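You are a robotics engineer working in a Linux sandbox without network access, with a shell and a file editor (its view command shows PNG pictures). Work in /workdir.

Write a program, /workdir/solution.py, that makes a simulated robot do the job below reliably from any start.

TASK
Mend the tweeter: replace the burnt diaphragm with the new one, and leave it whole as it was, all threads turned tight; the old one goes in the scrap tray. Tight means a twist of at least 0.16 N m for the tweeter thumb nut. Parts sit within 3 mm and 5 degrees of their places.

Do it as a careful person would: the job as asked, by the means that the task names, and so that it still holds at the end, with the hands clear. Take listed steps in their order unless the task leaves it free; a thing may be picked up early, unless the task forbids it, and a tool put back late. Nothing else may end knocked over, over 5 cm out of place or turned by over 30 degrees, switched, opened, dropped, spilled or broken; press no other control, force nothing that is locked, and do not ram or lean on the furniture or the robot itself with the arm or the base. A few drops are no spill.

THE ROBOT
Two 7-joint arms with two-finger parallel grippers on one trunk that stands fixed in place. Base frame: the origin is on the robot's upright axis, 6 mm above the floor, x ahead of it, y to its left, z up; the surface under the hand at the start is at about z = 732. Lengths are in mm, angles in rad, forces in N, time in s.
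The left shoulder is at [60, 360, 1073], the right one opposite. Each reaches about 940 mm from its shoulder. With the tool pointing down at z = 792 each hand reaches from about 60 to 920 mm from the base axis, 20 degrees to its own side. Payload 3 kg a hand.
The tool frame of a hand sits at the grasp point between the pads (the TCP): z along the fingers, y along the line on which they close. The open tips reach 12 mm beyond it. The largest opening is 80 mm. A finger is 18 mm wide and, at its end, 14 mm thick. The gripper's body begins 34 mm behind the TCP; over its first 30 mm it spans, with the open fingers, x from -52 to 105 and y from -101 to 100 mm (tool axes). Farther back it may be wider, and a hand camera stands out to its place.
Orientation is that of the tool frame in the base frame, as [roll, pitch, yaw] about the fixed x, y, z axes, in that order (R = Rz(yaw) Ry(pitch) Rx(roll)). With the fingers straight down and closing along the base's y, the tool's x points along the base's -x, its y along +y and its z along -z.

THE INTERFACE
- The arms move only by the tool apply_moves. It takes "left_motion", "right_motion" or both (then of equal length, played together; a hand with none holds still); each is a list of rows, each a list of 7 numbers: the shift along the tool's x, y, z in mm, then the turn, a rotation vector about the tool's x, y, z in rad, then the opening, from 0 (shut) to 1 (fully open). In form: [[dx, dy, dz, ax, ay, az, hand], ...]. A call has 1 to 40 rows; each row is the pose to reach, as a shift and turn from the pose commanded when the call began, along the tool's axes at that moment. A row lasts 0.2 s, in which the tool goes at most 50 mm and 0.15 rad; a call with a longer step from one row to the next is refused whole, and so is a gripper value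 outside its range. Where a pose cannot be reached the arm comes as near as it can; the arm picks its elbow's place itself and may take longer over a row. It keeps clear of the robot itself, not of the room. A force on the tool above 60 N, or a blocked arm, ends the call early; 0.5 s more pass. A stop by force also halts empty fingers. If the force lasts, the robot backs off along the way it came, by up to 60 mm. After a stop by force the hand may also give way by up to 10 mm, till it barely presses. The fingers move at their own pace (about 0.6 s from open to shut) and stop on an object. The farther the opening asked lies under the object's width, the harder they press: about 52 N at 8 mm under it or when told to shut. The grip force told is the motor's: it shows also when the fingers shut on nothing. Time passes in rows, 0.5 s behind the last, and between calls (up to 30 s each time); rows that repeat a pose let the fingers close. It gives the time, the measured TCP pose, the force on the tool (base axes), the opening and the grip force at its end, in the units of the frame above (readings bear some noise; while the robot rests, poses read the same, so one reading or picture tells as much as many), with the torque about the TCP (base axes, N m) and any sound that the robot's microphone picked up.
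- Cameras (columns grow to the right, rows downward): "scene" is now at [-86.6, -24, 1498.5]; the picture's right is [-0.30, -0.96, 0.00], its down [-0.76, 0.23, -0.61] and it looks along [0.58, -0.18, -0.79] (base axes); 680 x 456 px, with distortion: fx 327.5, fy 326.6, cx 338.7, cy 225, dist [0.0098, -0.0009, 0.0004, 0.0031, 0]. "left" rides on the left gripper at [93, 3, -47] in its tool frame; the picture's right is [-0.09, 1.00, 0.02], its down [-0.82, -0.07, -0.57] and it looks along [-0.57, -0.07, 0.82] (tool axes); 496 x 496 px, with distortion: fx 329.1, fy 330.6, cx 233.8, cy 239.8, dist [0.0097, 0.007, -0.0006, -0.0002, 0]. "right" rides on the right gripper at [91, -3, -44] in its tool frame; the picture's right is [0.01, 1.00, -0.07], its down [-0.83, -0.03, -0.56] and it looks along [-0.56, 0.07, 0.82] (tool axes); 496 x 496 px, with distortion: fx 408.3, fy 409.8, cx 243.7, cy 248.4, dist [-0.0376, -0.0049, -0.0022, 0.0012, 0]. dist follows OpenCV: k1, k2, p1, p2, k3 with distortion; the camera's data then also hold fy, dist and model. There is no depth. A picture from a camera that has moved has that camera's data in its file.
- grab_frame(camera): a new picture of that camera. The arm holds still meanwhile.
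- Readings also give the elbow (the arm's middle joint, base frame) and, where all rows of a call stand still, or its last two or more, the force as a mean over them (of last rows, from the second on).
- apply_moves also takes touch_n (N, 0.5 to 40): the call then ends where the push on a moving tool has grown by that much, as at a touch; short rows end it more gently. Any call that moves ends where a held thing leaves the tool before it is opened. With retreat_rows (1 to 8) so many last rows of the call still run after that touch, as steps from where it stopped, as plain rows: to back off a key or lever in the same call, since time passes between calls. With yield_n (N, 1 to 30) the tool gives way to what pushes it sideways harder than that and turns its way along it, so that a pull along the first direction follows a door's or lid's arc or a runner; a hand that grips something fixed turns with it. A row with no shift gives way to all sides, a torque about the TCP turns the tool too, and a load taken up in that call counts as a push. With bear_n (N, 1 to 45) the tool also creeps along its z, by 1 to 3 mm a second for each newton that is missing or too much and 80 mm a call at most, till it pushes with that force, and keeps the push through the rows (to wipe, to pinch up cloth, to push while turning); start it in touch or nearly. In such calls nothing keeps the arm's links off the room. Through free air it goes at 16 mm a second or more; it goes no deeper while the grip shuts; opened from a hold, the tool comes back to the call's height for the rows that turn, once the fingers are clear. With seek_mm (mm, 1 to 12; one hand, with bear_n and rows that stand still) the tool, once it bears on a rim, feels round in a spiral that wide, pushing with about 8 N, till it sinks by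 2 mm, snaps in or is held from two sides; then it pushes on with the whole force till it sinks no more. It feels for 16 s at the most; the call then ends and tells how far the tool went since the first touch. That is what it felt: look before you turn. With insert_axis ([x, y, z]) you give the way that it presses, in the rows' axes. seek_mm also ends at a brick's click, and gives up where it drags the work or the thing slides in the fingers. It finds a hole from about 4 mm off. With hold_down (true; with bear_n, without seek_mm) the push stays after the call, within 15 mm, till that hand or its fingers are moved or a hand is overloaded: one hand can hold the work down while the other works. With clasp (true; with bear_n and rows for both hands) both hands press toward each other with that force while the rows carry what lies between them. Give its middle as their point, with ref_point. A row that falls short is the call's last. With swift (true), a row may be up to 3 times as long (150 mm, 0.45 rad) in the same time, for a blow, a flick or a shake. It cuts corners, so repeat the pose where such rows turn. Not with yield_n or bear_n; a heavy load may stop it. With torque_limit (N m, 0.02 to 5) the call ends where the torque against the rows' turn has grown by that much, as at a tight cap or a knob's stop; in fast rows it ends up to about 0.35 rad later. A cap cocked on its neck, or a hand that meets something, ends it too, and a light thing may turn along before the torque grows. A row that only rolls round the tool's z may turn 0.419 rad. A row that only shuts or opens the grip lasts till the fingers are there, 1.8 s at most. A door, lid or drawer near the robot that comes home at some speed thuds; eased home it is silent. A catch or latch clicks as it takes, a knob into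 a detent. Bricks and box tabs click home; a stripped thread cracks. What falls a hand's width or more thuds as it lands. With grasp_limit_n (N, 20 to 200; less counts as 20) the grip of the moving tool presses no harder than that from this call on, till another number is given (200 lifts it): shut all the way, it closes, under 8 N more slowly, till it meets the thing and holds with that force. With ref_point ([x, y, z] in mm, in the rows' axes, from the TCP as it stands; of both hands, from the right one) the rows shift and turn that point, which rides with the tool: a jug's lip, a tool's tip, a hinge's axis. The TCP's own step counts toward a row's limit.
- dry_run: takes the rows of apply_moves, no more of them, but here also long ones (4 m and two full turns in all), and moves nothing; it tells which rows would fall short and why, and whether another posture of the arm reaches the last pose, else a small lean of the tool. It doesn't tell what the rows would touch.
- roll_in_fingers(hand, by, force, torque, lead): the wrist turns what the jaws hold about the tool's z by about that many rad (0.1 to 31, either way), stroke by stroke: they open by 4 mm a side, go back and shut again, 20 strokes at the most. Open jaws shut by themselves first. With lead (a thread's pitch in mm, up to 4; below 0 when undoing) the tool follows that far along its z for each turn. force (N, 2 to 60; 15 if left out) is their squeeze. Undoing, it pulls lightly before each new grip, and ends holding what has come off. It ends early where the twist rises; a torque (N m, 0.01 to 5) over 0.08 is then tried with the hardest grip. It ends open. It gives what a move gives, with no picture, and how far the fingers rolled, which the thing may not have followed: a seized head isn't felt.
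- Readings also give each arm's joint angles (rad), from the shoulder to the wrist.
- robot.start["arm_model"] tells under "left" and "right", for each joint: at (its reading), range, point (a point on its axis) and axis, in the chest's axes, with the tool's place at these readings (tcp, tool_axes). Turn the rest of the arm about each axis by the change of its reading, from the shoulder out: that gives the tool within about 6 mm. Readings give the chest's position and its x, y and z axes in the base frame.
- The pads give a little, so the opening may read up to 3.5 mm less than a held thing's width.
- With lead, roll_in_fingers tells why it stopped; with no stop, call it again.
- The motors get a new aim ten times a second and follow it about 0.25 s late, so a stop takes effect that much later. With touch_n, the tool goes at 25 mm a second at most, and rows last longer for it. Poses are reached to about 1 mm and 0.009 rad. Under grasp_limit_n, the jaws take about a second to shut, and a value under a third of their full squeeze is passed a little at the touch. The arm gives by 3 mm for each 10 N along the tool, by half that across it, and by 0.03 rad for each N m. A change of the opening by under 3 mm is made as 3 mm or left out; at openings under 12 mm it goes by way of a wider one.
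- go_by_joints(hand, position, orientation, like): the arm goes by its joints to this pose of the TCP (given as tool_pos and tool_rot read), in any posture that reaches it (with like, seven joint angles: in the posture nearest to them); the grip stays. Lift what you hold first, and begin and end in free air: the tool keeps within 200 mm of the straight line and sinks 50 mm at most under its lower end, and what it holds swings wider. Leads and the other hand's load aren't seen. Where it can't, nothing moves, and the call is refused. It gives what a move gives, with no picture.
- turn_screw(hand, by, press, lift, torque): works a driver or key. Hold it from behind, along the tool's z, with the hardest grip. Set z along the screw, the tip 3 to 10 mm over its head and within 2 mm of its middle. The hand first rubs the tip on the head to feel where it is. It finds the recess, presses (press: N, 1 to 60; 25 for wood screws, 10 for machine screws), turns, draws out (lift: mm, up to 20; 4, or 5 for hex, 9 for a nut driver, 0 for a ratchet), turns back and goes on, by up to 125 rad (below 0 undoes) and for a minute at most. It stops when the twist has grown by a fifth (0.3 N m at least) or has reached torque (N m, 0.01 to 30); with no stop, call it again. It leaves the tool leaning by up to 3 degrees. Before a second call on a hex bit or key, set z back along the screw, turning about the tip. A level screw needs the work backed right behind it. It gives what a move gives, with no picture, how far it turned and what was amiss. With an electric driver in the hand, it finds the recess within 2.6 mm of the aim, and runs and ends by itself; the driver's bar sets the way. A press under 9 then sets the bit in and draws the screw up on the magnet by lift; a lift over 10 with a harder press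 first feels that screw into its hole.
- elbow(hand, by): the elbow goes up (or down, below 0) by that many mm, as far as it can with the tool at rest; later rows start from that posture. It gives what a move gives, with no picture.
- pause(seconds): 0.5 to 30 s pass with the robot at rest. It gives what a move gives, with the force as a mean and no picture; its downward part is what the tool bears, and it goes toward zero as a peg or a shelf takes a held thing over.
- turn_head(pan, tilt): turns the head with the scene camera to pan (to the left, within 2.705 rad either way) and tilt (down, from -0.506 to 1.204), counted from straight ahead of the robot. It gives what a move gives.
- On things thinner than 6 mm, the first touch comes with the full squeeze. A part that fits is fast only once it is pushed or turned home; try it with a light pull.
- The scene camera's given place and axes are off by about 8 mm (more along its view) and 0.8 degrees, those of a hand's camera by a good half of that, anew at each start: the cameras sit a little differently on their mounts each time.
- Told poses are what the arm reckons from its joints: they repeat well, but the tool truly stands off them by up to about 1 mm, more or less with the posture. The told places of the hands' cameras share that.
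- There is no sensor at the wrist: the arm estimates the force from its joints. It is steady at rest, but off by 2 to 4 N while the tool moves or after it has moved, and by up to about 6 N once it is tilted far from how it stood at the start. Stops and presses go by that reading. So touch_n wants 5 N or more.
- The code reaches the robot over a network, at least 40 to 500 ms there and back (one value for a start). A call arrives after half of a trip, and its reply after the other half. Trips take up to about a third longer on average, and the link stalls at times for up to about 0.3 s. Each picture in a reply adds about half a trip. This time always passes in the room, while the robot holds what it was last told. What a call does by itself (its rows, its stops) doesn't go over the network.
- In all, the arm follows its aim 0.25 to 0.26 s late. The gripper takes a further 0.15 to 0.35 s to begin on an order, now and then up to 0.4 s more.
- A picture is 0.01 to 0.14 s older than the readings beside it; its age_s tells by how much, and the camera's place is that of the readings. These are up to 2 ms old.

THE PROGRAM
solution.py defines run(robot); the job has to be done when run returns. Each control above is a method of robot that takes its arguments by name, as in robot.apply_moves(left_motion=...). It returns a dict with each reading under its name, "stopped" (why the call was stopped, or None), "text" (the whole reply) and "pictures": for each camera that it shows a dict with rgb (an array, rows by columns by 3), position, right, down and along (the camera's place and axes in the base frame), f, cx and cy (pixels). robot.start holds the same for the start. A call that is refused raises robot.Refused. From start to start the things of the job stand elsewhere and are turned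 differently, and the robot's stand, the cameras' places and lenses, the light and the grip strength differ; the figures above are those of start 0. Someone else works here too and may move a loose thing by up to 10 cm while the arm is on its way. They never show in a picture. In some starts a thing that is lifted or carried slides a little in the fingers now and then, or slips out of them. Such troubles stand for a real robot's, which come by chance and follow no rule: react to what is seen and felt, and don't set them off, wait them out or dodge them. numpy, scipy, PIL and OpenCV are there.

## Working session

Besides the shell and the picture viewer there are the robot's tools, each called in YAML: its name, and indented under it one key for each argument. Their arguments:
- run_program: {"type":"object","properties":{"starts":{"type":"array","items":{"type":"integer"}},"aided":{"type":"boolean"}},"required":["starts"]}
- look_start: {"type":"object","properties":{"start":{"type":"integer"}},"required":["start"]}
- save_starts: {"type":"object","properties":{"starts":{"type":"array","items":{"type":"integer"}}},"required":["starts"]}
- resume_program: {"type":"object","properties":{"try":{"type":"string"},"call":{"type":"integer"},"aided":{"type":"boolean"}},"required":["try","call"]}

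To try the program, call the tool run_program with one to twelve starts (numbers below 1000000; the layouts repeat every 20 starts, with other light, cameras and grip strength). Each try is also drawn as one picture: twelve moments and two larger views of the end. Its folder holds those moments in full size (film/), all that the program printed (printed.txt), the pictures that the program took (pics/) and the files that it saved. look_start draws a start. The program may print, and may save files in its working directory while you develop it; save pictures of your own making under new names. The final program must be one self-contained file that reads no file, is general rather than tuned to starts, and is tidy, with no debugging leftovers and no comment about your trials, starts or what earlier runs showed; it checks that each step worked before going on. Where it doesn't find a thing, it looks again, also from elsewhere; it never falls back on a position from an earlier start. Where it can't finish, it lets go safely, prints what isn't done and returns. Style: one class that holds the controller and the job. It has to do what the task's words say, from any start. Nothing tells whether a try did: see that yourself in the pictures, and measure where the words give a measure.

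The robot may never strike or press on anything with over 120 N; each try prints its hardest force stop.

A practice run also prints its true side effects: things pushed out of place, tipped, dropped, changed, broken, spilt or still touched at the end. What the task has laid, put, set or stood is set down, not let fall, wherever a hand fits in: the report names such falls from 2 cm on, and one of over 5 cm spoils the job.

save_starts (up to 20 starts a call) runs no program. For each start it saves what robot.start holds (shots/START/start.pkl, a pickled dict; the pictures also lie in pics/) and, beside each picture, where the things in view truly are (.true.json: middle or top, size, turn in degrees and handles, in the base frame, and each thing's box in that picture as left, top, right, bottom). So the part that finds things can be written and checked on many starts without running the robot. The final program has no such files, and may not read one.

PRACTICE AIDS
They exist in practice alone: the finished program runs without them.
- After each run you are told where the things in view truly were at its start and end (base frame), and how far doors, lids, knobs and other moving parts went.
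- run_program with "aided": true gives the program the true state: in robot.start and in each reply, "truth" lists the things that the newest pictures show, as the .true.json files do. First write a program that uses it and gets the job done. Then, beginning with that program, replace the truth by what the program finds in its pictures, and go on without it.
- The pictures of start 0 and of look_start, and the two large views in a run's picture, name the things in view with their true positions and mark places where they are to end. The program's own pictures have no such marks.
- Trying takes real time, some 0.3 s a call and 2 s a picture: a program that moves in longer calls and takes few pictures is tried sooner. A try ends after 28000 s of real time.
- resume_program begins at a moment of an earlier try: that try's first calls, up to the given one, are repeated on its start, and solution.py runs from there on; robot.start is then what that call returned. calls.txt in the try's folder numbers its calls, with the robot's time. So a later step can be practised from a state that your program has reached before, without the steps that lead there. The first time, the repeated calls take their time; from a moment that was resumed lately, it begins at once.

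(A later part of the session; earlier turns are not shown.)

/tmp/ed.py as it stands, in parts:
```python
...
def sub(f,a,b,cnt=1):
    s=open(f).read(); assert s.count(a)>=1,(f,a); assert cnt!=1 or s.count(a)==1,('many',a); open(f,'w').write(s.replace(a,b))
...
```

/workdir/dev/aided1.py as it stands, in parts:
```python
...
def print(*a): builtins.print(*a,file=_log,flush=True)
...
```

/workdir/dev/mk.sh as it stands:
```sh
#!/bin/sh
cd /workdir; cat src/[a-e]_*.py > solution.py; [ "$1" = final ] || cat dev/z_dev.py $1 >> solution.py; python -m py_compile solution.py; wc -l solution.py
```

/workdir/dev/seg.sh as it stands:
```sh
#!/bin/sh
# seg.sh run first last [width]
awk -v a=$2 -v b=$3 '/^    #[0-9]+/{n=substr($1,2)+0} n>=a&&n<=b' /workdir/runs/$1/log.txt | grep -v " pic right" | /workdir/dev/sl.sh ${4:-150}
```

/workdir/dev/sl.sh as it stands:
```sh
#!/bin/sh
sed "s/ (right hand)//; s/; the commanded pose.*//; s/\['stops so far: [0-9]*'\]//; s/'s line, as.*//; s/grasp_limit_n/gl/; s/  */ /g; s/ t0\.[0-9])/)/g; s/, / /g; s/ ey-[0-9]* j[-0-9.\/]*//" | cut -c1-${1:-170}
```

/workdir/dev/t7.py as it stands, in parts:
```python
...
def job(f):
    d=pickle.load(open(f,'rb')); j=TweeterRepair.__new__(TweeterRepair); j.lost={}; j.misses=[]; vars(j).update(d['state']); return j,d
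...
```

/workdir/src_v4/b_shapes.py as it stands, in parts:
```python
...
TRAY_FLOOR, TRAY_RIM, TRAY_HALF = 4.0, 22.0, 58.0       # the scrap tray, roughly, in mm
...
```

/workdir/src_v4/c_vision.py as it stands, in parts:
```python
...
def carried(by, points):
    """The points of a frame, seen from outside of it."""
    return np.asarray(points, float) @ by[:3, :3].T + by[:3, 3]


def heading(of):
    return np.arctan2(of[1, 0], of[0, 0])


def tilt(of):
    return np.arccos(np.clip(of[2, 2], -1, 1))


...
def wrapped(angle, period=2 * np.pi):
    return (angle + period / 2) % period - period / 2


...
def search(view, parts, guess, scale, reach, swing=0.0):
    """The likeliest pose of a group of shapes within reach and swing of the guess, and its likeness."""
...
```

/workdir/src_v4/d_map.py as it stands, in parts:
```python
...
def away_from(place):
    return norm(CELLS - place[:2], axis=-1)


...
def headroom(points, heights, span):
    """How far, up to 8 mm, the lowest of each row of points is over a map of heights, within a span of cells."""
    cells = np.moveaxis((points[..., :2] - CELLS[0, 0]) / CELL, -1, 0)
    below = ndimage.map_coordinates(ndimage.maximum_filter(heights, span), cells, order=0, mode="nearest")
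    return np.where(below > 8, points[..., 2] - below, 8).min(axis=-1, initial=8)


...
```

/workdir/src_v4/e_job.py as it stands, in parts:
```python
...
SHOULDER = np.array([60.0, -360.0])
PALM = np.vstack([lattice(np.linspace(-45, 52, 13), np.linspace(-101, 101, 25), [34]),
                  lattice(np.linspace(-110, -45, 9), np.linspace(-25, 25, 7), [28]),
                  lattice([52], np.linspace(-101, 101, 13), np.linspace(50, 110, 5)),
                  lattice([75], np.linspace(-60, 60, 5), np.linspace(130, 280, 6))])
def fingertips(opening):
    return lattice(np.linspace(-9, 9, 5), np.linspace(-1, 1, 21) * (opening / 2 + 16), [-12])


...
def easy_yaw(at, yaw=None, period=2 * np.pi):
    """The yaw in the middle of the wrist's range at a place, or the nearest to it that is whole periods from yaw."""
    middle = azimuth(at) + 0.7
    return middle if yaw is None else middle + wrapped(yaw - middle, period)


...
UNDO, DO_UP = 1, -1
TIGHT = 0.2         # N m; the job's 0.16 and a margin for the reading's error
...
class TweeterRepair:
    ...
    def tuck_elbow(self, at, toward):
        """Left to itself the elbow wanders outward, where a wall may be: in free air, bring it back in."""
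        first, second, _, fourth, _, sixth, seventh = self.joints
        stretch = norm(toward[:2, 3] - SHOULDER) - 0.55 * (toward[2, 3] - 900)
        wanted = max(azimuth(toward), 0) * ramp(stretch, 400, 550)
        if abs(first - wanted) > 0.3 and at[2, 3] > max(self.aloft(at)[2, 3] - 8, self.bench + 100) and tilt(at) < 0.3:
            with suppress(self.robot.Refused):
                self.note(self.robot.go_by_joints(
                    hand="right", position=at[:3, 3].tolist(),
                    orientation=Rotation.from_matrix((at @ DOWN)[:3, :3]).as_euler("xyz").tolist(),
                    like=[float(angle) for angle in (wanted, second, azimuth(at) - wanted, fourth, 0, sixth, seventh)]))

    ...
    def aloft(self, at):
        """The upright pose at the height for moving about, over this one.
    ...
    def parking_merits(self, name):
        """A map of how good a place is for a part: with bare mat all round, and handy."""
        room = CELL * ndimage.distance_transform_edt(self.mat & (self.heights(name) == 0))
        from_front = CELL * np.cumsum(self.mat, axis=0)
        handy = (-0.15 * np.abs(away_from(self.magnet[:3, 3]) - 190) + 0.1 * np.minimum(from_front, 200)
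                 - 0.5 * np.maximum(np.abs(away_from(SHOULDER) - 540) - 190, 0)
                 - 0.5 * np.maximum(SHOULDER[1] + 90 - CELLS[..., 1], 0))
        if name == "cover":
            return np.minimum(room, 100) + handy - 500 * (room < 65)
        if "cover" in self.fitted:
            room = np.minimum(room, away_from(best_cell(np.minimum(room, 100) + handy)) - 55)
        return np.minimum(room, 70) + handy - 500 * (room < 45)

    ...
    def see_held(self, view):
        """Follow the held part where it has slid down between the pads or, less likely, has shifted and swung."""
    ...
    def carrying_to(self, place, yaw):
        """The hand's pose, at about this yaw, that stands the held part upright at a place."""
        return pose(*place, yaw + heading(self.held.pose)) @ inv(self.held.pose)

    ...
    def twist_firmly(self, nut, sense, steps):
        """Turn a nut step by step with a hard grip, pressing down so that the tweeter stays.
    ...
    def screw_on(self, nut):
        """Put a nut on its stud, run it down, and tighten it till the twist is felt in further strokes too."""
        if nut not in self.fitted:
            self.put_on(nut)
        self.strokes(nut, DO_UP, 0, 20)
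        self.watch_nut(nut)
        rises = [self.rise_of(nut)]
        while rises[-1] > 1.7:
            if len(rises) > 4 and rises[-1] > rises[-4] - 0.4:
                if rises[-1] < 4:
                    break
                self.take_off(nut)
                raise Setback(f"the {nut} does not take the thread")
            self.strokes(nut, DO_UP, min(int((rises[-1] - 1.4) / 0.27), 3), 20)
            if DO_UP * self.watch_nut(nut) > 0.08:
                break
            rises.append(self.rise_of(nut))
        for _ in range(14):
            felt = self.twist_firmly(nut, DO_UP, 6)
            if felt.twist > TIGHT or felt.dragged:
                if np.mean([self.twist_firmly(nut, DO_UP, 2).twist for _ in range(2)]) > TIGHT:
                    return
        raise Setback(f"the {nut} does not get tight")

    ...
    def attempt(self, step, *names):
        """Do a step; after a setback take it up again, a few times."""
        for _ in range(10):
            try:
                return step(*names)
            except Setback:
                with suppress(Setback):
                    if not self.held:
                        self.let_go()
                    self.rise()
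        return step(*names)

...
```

```bash
cd /workdir/dev && ./seg.sh 027_start107 432 470 200
```

```text
 #432 t799 5 (588.6 -32.3 916.4 y106.7) F [-0.2 -0.2 -1.8] Mz 0.15 g 79.6 0.1 
 #433 t800 2 (585.7 -30.4 903.5 y93.0) F [-0.3 -0.7 -1.7] Mz 0.06 g 79.6 0.1 
 > see_loose [second nut] -> (585.3 -11.5 751.9 y3.1 t78.1) 
 #435 t802 3 (585.9 -19.0 903.8 y93.4 t19.5) F [-0.6 0.3 -1.8] Mz 0.04 g 50.2 0.1 
 #436 t803 5 (585.8 -19.6 815.4 y93.3 t19.5) F [-0.1 -0.2 -1.8] Mz -0.07 g 34.1 0.1 
 #437 t804 1 (586.1 -19.4 798.8 y93.3 t19.5) F [-0.5 1.1 -2.8] Mz 0.04 g 34.1 0.0 
 > see_loose [second nut] -> (585.4 -11.2 751.9 y3.1 t78.1) 
 #439 t807 12 {'touch_n': 8} (586.0 -30.7 764.3 y93.3 t19.5) F [0.3 0.3 -1.3] Mz 0.06 g 34.1 0.0 
 #440 t809 2 {'gl': 40} (586.1 -30.7 764.5 y93.3 t19.5) F [0.2 0.4 -1.5] Mz 0.06 g 19.0 39.8 
 TRUE nut[549 -114 784 y81 t0] [586 -25 738 y-174 t78]
 #442 t811 7 (586.4 -30.5 780.3 y93.3 t19.5) F [-0.2 0.8 -1.7] Mz -0.14 g 19.0 39.8 
 TRUE nut[549 -114 784 y81 t0] [587 -25 754 y-174 t78]
 #443 t813 5 (585.7 -31.3 878.4 y93.4 t19.4) F [0.2 -0.1 -2.7] Mz -0.04 g 19.0 39.4 
 TRUE nut[549 -114 784 y81 t0] [586 -26 852 y-174 t78]
 > lift [second nut] -> None {name:second nut gap:19.000 scale:1.020 pose:(22.3 0.1 -5.0 y-89.9 t97.5)}
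== park [] real 1339
 #444 t814 5 (694.1 -114.5 877.3 y112.9 t7.2) F [0.5 2.1 -1.9] Mz -0.04 g 19.0 39.7 
 TRUE nut[549 -114 784 y81 t0] [691 -107 855 y-157 t90]
 #445 t816 3 (758.2 -165.7 877.5 y124.3) F [-0.3 0.6 -1.8] Mz -0.07 g 19.0 40.0 
 TRUE nut[549 -114 784 y81 t0] [753 -159 855 y-148 t97]
 > see_held [] -> None {name:second nut gap:19.000 scale:1.020 pose:(22.3 0.1 -5.0 y-89.9 t97.5)}
== set_down [(758.2 -165.3 777.4 y124.2 t61.9)] real 1344
 #447 t818 5 (758.8 -164.9 877.9 y123.9 t38.7) F [-0.3 0.8 -1.3] Mz -0.08 g 19.0 39.4 
 TRUE nut[549 -114 784 y81 t0] [758 -164 847 y-138 t56]
 #448 t819 3 (758.9 -165.1 878.4 y124.0 t61.9) F [0.5 0.6 -1.7] Mz -0.05 g 19.0 39.8 
 TRUE nut[549 -114 784 y81 t0] [761 -168 847 y-133 t33]
 #449 t820 3 (757.9 -165.1 821.5 y124.0 t61.8) F [0.5 0.3 -2.3] Mz -0.1 g 19.0 39.2 
 TRUE nut[549 -114 784 y81 t0] [760 -168 790 y-133 t33]
 #450 t824 13 {'touch_n': 8} (757.6 -165.5 785.4 y124.1 t61.7) F [1.4 0.4 -2.0] Mz -0.05 g 19.0 38.9 
 TRUE nut[549 -114 784 y81 t0] [760 -169 754 y-133 t33]
 #451 t827 12 {'touch_n': 8} (758.5 -165.2 776.8 y124.7 t62.1) F [0.4 0.7 -1.2] Mz 0.04 g 19.0 39.2 
 TRUE nut[549 -114 784 y81 t0] [761 -169 745 y-134 t33]
 > feel_down [0.000] -> -0.565 
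 #452 t828 2 (758.5 -165.2 777.3 y124.7 t62.1) F [-0.1 1.2 -2.3] Mz 0.0 g 28.1 0.1 
 TRUE nut[549 -114 784 y81 t0] [765 -174 738 y-152 t78]
 #453 t829 5 (758.4 -165.9 866.9 y124.9 t62.0) F [-0.6 0.9 -2.6] Mz -0.1 g 28.1 0.0 
 #454 t830 2 (758.4 -165.4 903.3 y124.8 t62.0) F [0.5 1.0 -1.9] Mz -0.03 g 28.1 0.0 
 #455 t832 5 (754.5 -163.4 912.4 y96.9 t49.4) F [1.0 0.7 -2.4] Mz -0.16 g 79.8 0.0 
 #456 t834 5 (749.3 -163.4 921.0 y69.8 t37.2) F [1.0 0.3 -1.3] Mz -0.12 g 79.8 0.0 
 #457 t835 5 (749.2 -163.0 921.3 y69.9 t37.2) F [0.7 0.5 -1.3] Mz -0.09 g 79.8 0.1 ['right hand out of reach approached as far as the arm can: row 1 (row 1: the arm is stretched; short by 3.0 mm and 0
 #458 t837 5 (746.3 -160.9 930.5 y40.3 t23.9) F [0.0 0.2 -1.6] Mz -0.09 g 79.8 0.0 
 #459 t838 0 {'J': 1} (745.0 -158.0 939.3 y14.8 t12.4) F [-1.0 1.0 -2.3] Mz -0.09 g 79.8 0.0 
 #460 t840 5 (741.7 -156.4 948.9 y-12.8) F [-0.3 1.0 -3.0] Mz -0.02 g 79.8 0.1 
 #462 t841 0 {'J': 1} (742.0 -156.2 949.0 y-12.6) F [0.6 0.2 -2.5] Mz -0.13 g 79.8 0.1 
 #463 t843 5 (745.2 -165.1 948.6 y25.6) F [-0.3 1.0 -2.1] Mz -0.02 g 79.8 0.0 
 #464 t844 4 (747.6 -171.6 948.4 y56.3) F [-0.4 0.5 -3.0] Mz 0.03 g 79.8 0.1 
 #466 t846 5 (757.3 -172.6 949.0 y94.3) F [-0.6 1.3 -2.6] Mz 0.03 g 79.8 0.1 
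 #467 t848 4 (764.6 -173.0 949.2 y124.8) F [-0.8 0.3 -1.8] Mz -0.04 g 79.8 0.0 
 > inspect [second nut] -> True (array([ 754.69 -160.38]) '(759.1 -161.4 751.9 y24.9 t77.9)')
== reach [second nut] real 1375
 #469 t852 2 (767.4 -179.1 903.6 y115.0) F [-0.7 0.1 -1.0] Mz -0.04 g 79.8 0.1 
 > see_loose [second nut] -> (759.1 -161.9 751.9 y24.9 t77.9) 
```

```bash
cd /workdir/runs && sed -n 300,340p 027_start110/log.txt | grep -v TRUE | cut -c1-170; for f in 02[3-7]_*/log.txt; do python - "$f" <<'E'
import re,sys
t=open(sys.argv[1]).read()
m=[(int(a.group(2)),a.group(0)) for a in re.finditer(r'#(\d+) t\d+.* ey(-\d+) j\S+',t)]
e=min(m)
if e[0]<-385: print(sys.argv[1],e[1][:150])
E
done
```

```text
== take [old diaphragm] real 584
== reach [old diaphragm] real 584
    #157 t370 5  (707.6 -116.3 905.4 y60.9 t0.2) F [1.2, -0.2, 0.2] Mz 0.09 g 45.9 0.1 ey-288 j0.3/-0.6  
    #158 t371 2  (692.2 -64.3 905.2 y65.3 t0.1) F [1.1, -1.1, 0.1] Mz -0.01 g 45.9 0.0 ey-270 j0.3/-0.6  
    #159 pic right
  > tw (693.0 -63.3 780.3 y65.1 t0.0) 0.92 old(0.4 0.1 0.0)0.99
    #160 t373 1  (693.5 -63.1 905.1 y65.3 t0.1) F [1.8, -0.3, 0.1] Mz 0.02 g 70.7 0.0 ey-270 j0.3/-0.6  
    #161 t375 4  (693.1 -62.9 833.4 y65.2 t0.3) F [0.8, 0.0, 0.7] Mz -0.16 g 70.7 0.1 ey-260 j0.3/-0.6  
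    #162 pic right
  > tw (692.9 -62.6 780.3 y65.2 t0.0) 0.84 old(0.3 0.1 0.0)0.97
    #163 t379 13 {'touch_n': 8} (692.9 -63.6 798.6 y64.8 t0.2) F [2.2, -0.3, 0.0] Mz 0.03 g 70.7 0.1 ey-258 j0.3/-0.6  
    #164 t381 2 {'grasp_limit_n': 25} (692.9 -63.6 798.7 y64.8 t0.2) F [2.3, -0.4, 0.1] Mz 0.04 g 55.9 25.3 ey-258 j0.3/-0.6  
    #165 pic right
    #166 t382 3  (693.0 -63.5 803.7 y64.8 t0.2) F [1.2, 0.1, -1.5] Mz -0.11 g 55.9 25.6 ey-258 j0.3/-0.6  
    #167 t384 2  (693.0 -63.2 831.0 y64.8 t0.2) F [1.8, 0.5, -1.3] Mz -0.04 g 55.9 26.1 ey-262 j0.3/-0.6  
  > lift [old diaphragm] -> None {name:old diaphragm gap:55.900 scale:1.145 pose:(0.7 0.1 -17.4 y0.3 t0.2)}
    #168 t386 5  (637.9 -183.4 836.9 y102.8 t0.3) F [1.9, -0.1, -1.0] Mz 0.04 g 55.5 25.4 ey-331 j0.0/-1.3  
    #169 t387 5  (582.0 -304.4 842.8 y140.6 t0.4) F [1.6, -0.7, -0.2] Mz 0.01 g 55.5 24.7 ey-385 j-0.3/-2.1  
    #170 t389 3  (549.5 -376.0 847.4 y163.5 t0.2) F [2.5, 0.3, 0.1] Mz -0.06 g 55.5 25.8 ey-405 j-0.5/-2.7  
    #171 pic right
  > see_held [] -> None {name:old diaphragm gap:55.900 scale:1.145 pose:(0.7 0.1 -17.4 y0.3 t0.2)}
  > see_loose [tray] -> (548.0 -376.0 743.2 y28.1 t0.0) 
== set_down [(548.7 -376.0 764.5 y163.1 t0.2)] real 606
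    #172 t391 0 {'J': 1} (549.4 -375.8 847.9 y163.4 t0.2) F [1.5, 0.5, -0.2] Mz -0.06 g 55.5 26.0 ey-372 j-0.1/-2.8  
    #173 t392 1  (548.5 -375.7 846.1 y163.3 t0.2) F [0.8, 0.3, 0.2] Mz -0.1 g 55.5 25.5 ey-372 j-0.1/-2.8  
    #174 t393 2  (549.3 -376.1 809.8 y162.8 t0.2) F [2.1, -0.6, 0.3] Mz -0.04 g 55.5 25.4 ey-376 j-0.1/-2.8  
    #175 t396 13 {'touch_n': 8} (548.5 -376.1 772.1 y163.4 t0.2) F [1.4, 0.1, -0.5] Mz 0.05 g 55.5 25.8 ey-378 j-0.1/-2.8  
    #176 t400 23 {'touch_n': 8} (548.5 -376.2 764.8 y162.8 t0.2) F [2.0, -0.3, 0.9] Mz 0.01 g 55.5 25.6 ey-380 j-0.1/-2.8 stopped in row 16 TOUCH's li ["stopped in row 16
  > feel_down [8] -> 0.282 
    #177 t402 2  (548.5 -376.2 764.8 y162.8 t0.2) F [1.0, -0.4, 0.6] Mz 0.01 g 64.8 0.0 ey-380 j-0.1/-2.8  
023_start90/log.txt #313 t564 3  (548.1 -375.8 846.7 y163.2 t0.4) F [-2.0, 1.2, 0.7] Mz 0.07 g 55.8 21.4 ey-398 j-0.4/-2.7
023_start96/log.txt #294 t585 5  (676.6 -354.4 795.3 y81.3 t0.2) F [0.5, 1.5, 0.5] Mz -0.07 g 54.0 23.0 ey-397 j-0.2/-1.3
025_start104/log.txt #185 t378 13 {'touch_n': 8} (468.3 -440.9 766.0 y-74.9 t0.2) F [0.7, -2.4, 0.1] Mz 0.19 g 72.5 0.0 ey-386 j-0.1/1.0
027_start110/log.txt #170 t389 3  (549.5 -376.0 847.4 y163.5 t0.2) F [2.5, 0.3, 0.1] Mz -0.06 g 55.5 25.8 ey-405 j-0.5/-2.7
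027_start114/log.txt #347 t657 13 {'touch_n': 8} (537.5 -429.6 752.1 y30.0 t0.2) F [-1.8, -0.8, 0.4] Mz 0.08 g 69.7 0.1 ey-391 j-0.1/-0.7
```

```bash
cd /workdir/dev && cat ed.py && sed -n 1,40p t7.py && cat > t30.py <<'E'
exec(open('t7.py').read().split("if __name__")[0])
import re,glob
for run in sorted(glob.glob('../runs/02[357]_*')):
    t=open(run+'/log.txt').read()
    m=re.search(r'#(\d+) pic right\n  > see_held[^\n]*old diaphragm[^\n]*\n  > see_loose \[tray\]',t)
    if not m: continue
    j=job(f'{run}/x_{int(m.group(1)):03d}.pkl')
    j=j[0] if isinstance(j,tuple) else j
    tray=j.loose['tray']; first=easy_yaw(tray, heading(tray) + np.pi / 4, np.pi / 2)
    hands=[j.carrying_to(tray[:3, 3] + [0, 0, TRAY_FLOOR], first + turn) for turn in (0, -np.pi / 2, np.pi / 2)]
    hull, heights = np.vstack([PALM, fingertips(0)]), j.heights('old diaphragm')
    points = np.array([carried(hand, hull) for hand in hands]) - [0, 0, j.bench]
    print(run[-12:], np.round([wrapped(heading(h)-easy_yaw(h)) for h in hands],2), *[np.round(headroom(points,heights,s)) for s in (1,5,9)])
E
python t30.py
```

```text
import re
def sub(f,a,b,cnt=1):
    s=open(f).read(); assert s.count(a)>=1,(f,a); assert cnt!=1 or s.count(a)==1,('many',a); open(f,'w').write(s.replace(a,b))
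def method(name,new,f='/workdir/src/e_job.py',ind='    '):
    s=open(f).read()
    m=re.search(r'^%sdef %s\(.*?(?=^%s(def |@|# ---)|^\S|\Z)'%(ind,name,ind),s,re.S|re.M) if ind else re.search(r'^def %s\(.*?\n(?=^\S|\Z)'%name,s,re.S|re.M)
    assert m,name
    old=m.group(0); tail=old[len(old.rstrip('\n')):]
    open(f,'w').write(s[:m.start()]+(new.strip('\n')+tail if new else '')+s[m.end():])
J='/workdir/src/e_job.py'; V='/workdir/src/c_vision.py'; B='/workdir/src/b_shapes.py'; M='/workdir/src/d_map.py'
exec(open('lib.py').read())
def job(f):
    d=pickle.load(open(f,'rb')); j=TweeterRepair.__new__(TweeterRepair); j.lost={}; j.misses=[]; vars(j).update(d['state']); return j,d
def P(m): return 'None' if m is None else '(%.1f %.1f %.1f y%.1f t%.1f)'%(*m[:3,3],np.degrees(heading(m)),np.degrees(tilt(m)))
/023_start81 [-0.45 -2.02  1.12] [8. 8. 8.] [8. 8. 8.] [8. 8. 8.]
/023_start85 [ 0.11 -1.46  1.68] [8. 8. 8.] [8. 8. 8.] [8. 8. 8.]
/023_start87 [ 0.59 -0.98  2.16] [8. 8. 8.] [8. 8. 8.] [8. 8. 8.]
/023_start90 [ 0.61 -0.96  2.18] [-22.   1.   7.] [-40. -16. -23.] [-58. -47. -51.]
/023_start93 [-0.42 -1.99  1.16] [8. 8. 8.] [8. 8. 8.] [8. 8. 8.]
/023_start95 [-0.72 -2.29  0.85] [8. 8. 8.] [8. 8. 8.] [8. 8. 8.]
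/023_start96 [ 0.71 -0.86  2.28] [8. 8. 8.] [8. 8. 8.] [8. 8. 8.]
025_start100 [ 0.46 -1.11  2.03] [8. 8. 8.] [8. 8. 8.] [8. 8. 8.]
025_start101 [-0.45 -2.02  1.12] [8. 8. 8.] [8. 8. 8.] [8. 8. 8.]
025_start104 [ 0.75 -0.82  2.32] [8. 8. 8.] [8. 8. 8.] [8. 8. 8.]
025_start105 [ 0.11 -1.46  1.68] [8. 8. 8.] [8. 8. 8.] [8. 8. 8.]
025_start111 [ 0.02 -1.55  1.6 ] [8. 8. 8.] [8. 8. 8.] [8. 8. 8.]
025_start113 [-0.42 -1.99  1.15] [8. 8. 8.] [8. 8. 8.] [8. 8. 8.]
025_start115 [-0.72 -2.29  0.85] [8. 8. 8.] [8. 8. 8.] [8. 8. 8.]
025_start117 [ 0.12 -1.45  1.69] [8. 8. 8.] [8. 8. 8.] [8. 8. 8.]
/025_start84 [ 0.75 -0.82  2.32] [8. 8. 8.] [8. 8. 8.] [8. 8. 8.]
/025_start87 [ 0.59 -0.99  2.16] [8. 8. 8.] [8. 8. 8.] [8. 8. 8.]
/025_start99 [-0.23 -1.8   1.34] [8. 8. 8.] [8. 8. 8.] [8. 8. 8.]
027_start102 [-0.78 -2.35  0.79] [8. 8. 8.] [8. 8. 8.] [8. 8. 8.]
027_start103 [-0.56 -2.13  1.02] [8. 8. 8.] [8. 8. 8.] [8. 8. 8.]
027_start106 [ 0.41 -1.16  1.98] [8. 8. 8.] [8. 8. 8.] [8. 8. 8.]
027_start107 [ 0.59 -0.98  2.16] [8. 8. 8.] [8. 8. 8.] [8. 8. 8.]
027_start108 [-0.35 -1.92  1.22] [8. 8. 8.] [8. 8. 8.] [8. 8. 8.]
027_start109 [ 0.1  -1.47  1.67] [8. 8. 8.] [8. 8. 8.] [8. 8. 8.]
027_start110 [ 0.61 -0.96  2.18] [-21.   2.   8.] [-39. -18. -22.] [-57. -46. -50.]
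027_start112 [ 0.56 -1.01  2.13] [8. 8. 8.] [8. 8. 8.] [8. 8. 8.]
027_start114 [ 0.26 -1.31  1.83] [8. 8. 8.] [ 8. -8.  8.] [-2. -8.  8.]
027_start116 [ 0.71 -0.86  2.28] [8. 8. 8.] [8. 8. 8.] [8. 8. 8.]
027_start118 [ 0.   -1.57  1.57] [8. 8. 8.] [8. 8. 8.] [8. 8. 8.]
/027_start99 [-0.29 -1.86  1.28] [8. 8. 8.] [8. 8. 8.] [8. 8. 8.]
```

```bash
cd /workdir/dev && python - <<'E'
exec(open('ed.py').read())
sub(J,"""        if abs(first - wanted) > 0.3 and at[2, 3] > max(self.aloft(at)[2, 3] - 8, self.bench + 100) and tilt(at) < 0.3:
""","""        in_free_air = at[2, 3] > max(self.aloft(at)[2, 3] - 8, self.bench + 90) and tilt(at) < 0.3
        if in_free_air and not max(wanted - 0.3, -0.22) < first < wanted + 0.3:
""")
sub(J,"np.abs(away_from(SHOULDER) - 540) - 190, 0)","np.abs(away_from(SHOULDER) - 525) - 175, 0)")
sub(J,"""                if np.mean([self.twist_firmly(nut, DO_UP, 2).twist for _ in range(2)]) > TIGHT:
                    return
""","""                twist = self.twist_firmly(nut, DO_UP, 2).twist
                if twist < 2 * TIGHT:
                    twist = (twist + self.twist_firmly(nut, DO_UP, 2).twist) / 2
                if twist > TIGHT:
                    print(f"The {nut} is tight, at {twist:.2f} N m.")
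                    return
""")
sub(J,"""            except Setback:
                with suppress(Setback):
                    if not self.held:
""","""            except Setback as trouble:
                print(f"Trying again, as {trouble}.")
                with suppress(Setback):
                    if not self.held:
""")
E
cd .. && dev/mk.sh && python dev/lint.py | grep -v "unused local"; head -30 runs/027_start99/calls.txt | cut -c1-200; cat dev/x_inj.py
```

```text
1445 solution.py
unused globals {'run'}
unknown self. set() unused methods {'__init__', 'run'}
long []
1 1.9 s apply_moves
2 2.1 s grab_frame
3 3.6 s apply_moves
4 3.9 s grab_frame
5 5.6 s apply_moves
6 5.9 s grab_frame
7 7.5 s go_by_joints
8 9.1 s apply_moves
9 9.4 s grab_frame
10 11.1 s apply_moves
11 11.4 s grab_frame
12 16.4 s apply_moves
13 16.6 s grab_frame
14 20.6 s apply_moves
15 20.9 s grab_frame
16 25.1 s apply_moves
17 25.4 s grab_frame
18 29.6 s apply_moves
19 31.4 s apply_moves
20 33.1 s apply_moves
21 34.5 s apply_moves
22 34.8 s grab_frame
23 38.4 s apply_moves
24 40.5 s apply_moves
25 40.7 s grab_frame
26 55.7 s apply_moves
27 57.5 s apply_moves
28 59.0 s apply_moves
29 59.2 s grab_frame
30 61.3 s apply_moves

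# ==== injected drops
import random as _rnd
_am=Spy.apply_moves
def _inj(s,_f='apply_moves',**kw):
    if 'plan' not in vars(s):
        s.rng=_rnd.Random(str(s.start['right_tool_pos'])+'SEED2'); s.cnt={}
        names=s.rng.sample(['first nut','second nut','cover','old diaphragm','new diaphragm'],3)
        s.plan={n:s.rng.randint(3,6 if 'dia' in n else 14) for n in names}; L('PLAN',s.plan)
    h=s.job.held
    if h and _f=='apply_moves' and 'touch_n' not in kw and 'right_motion' in kw:
        s.cnt[h.name]=s.cnt.get(h.name,0)+1
        if s.cnt[h.name]>=s.plan.get(h.name,999):
            del s.plan[h.name]; rows=[list(r) for r in kw['right_motion']]
            for r in rows: r[6]=min((h.gap+5)/80,1)
            L('INJECT',h.name); d=dict(_am(s,right_motion=rows)); d['stopped']='the held thing left the tool'; return d
    return _am(s,_f,**kw)
Spy.apply_moves=_inj
```

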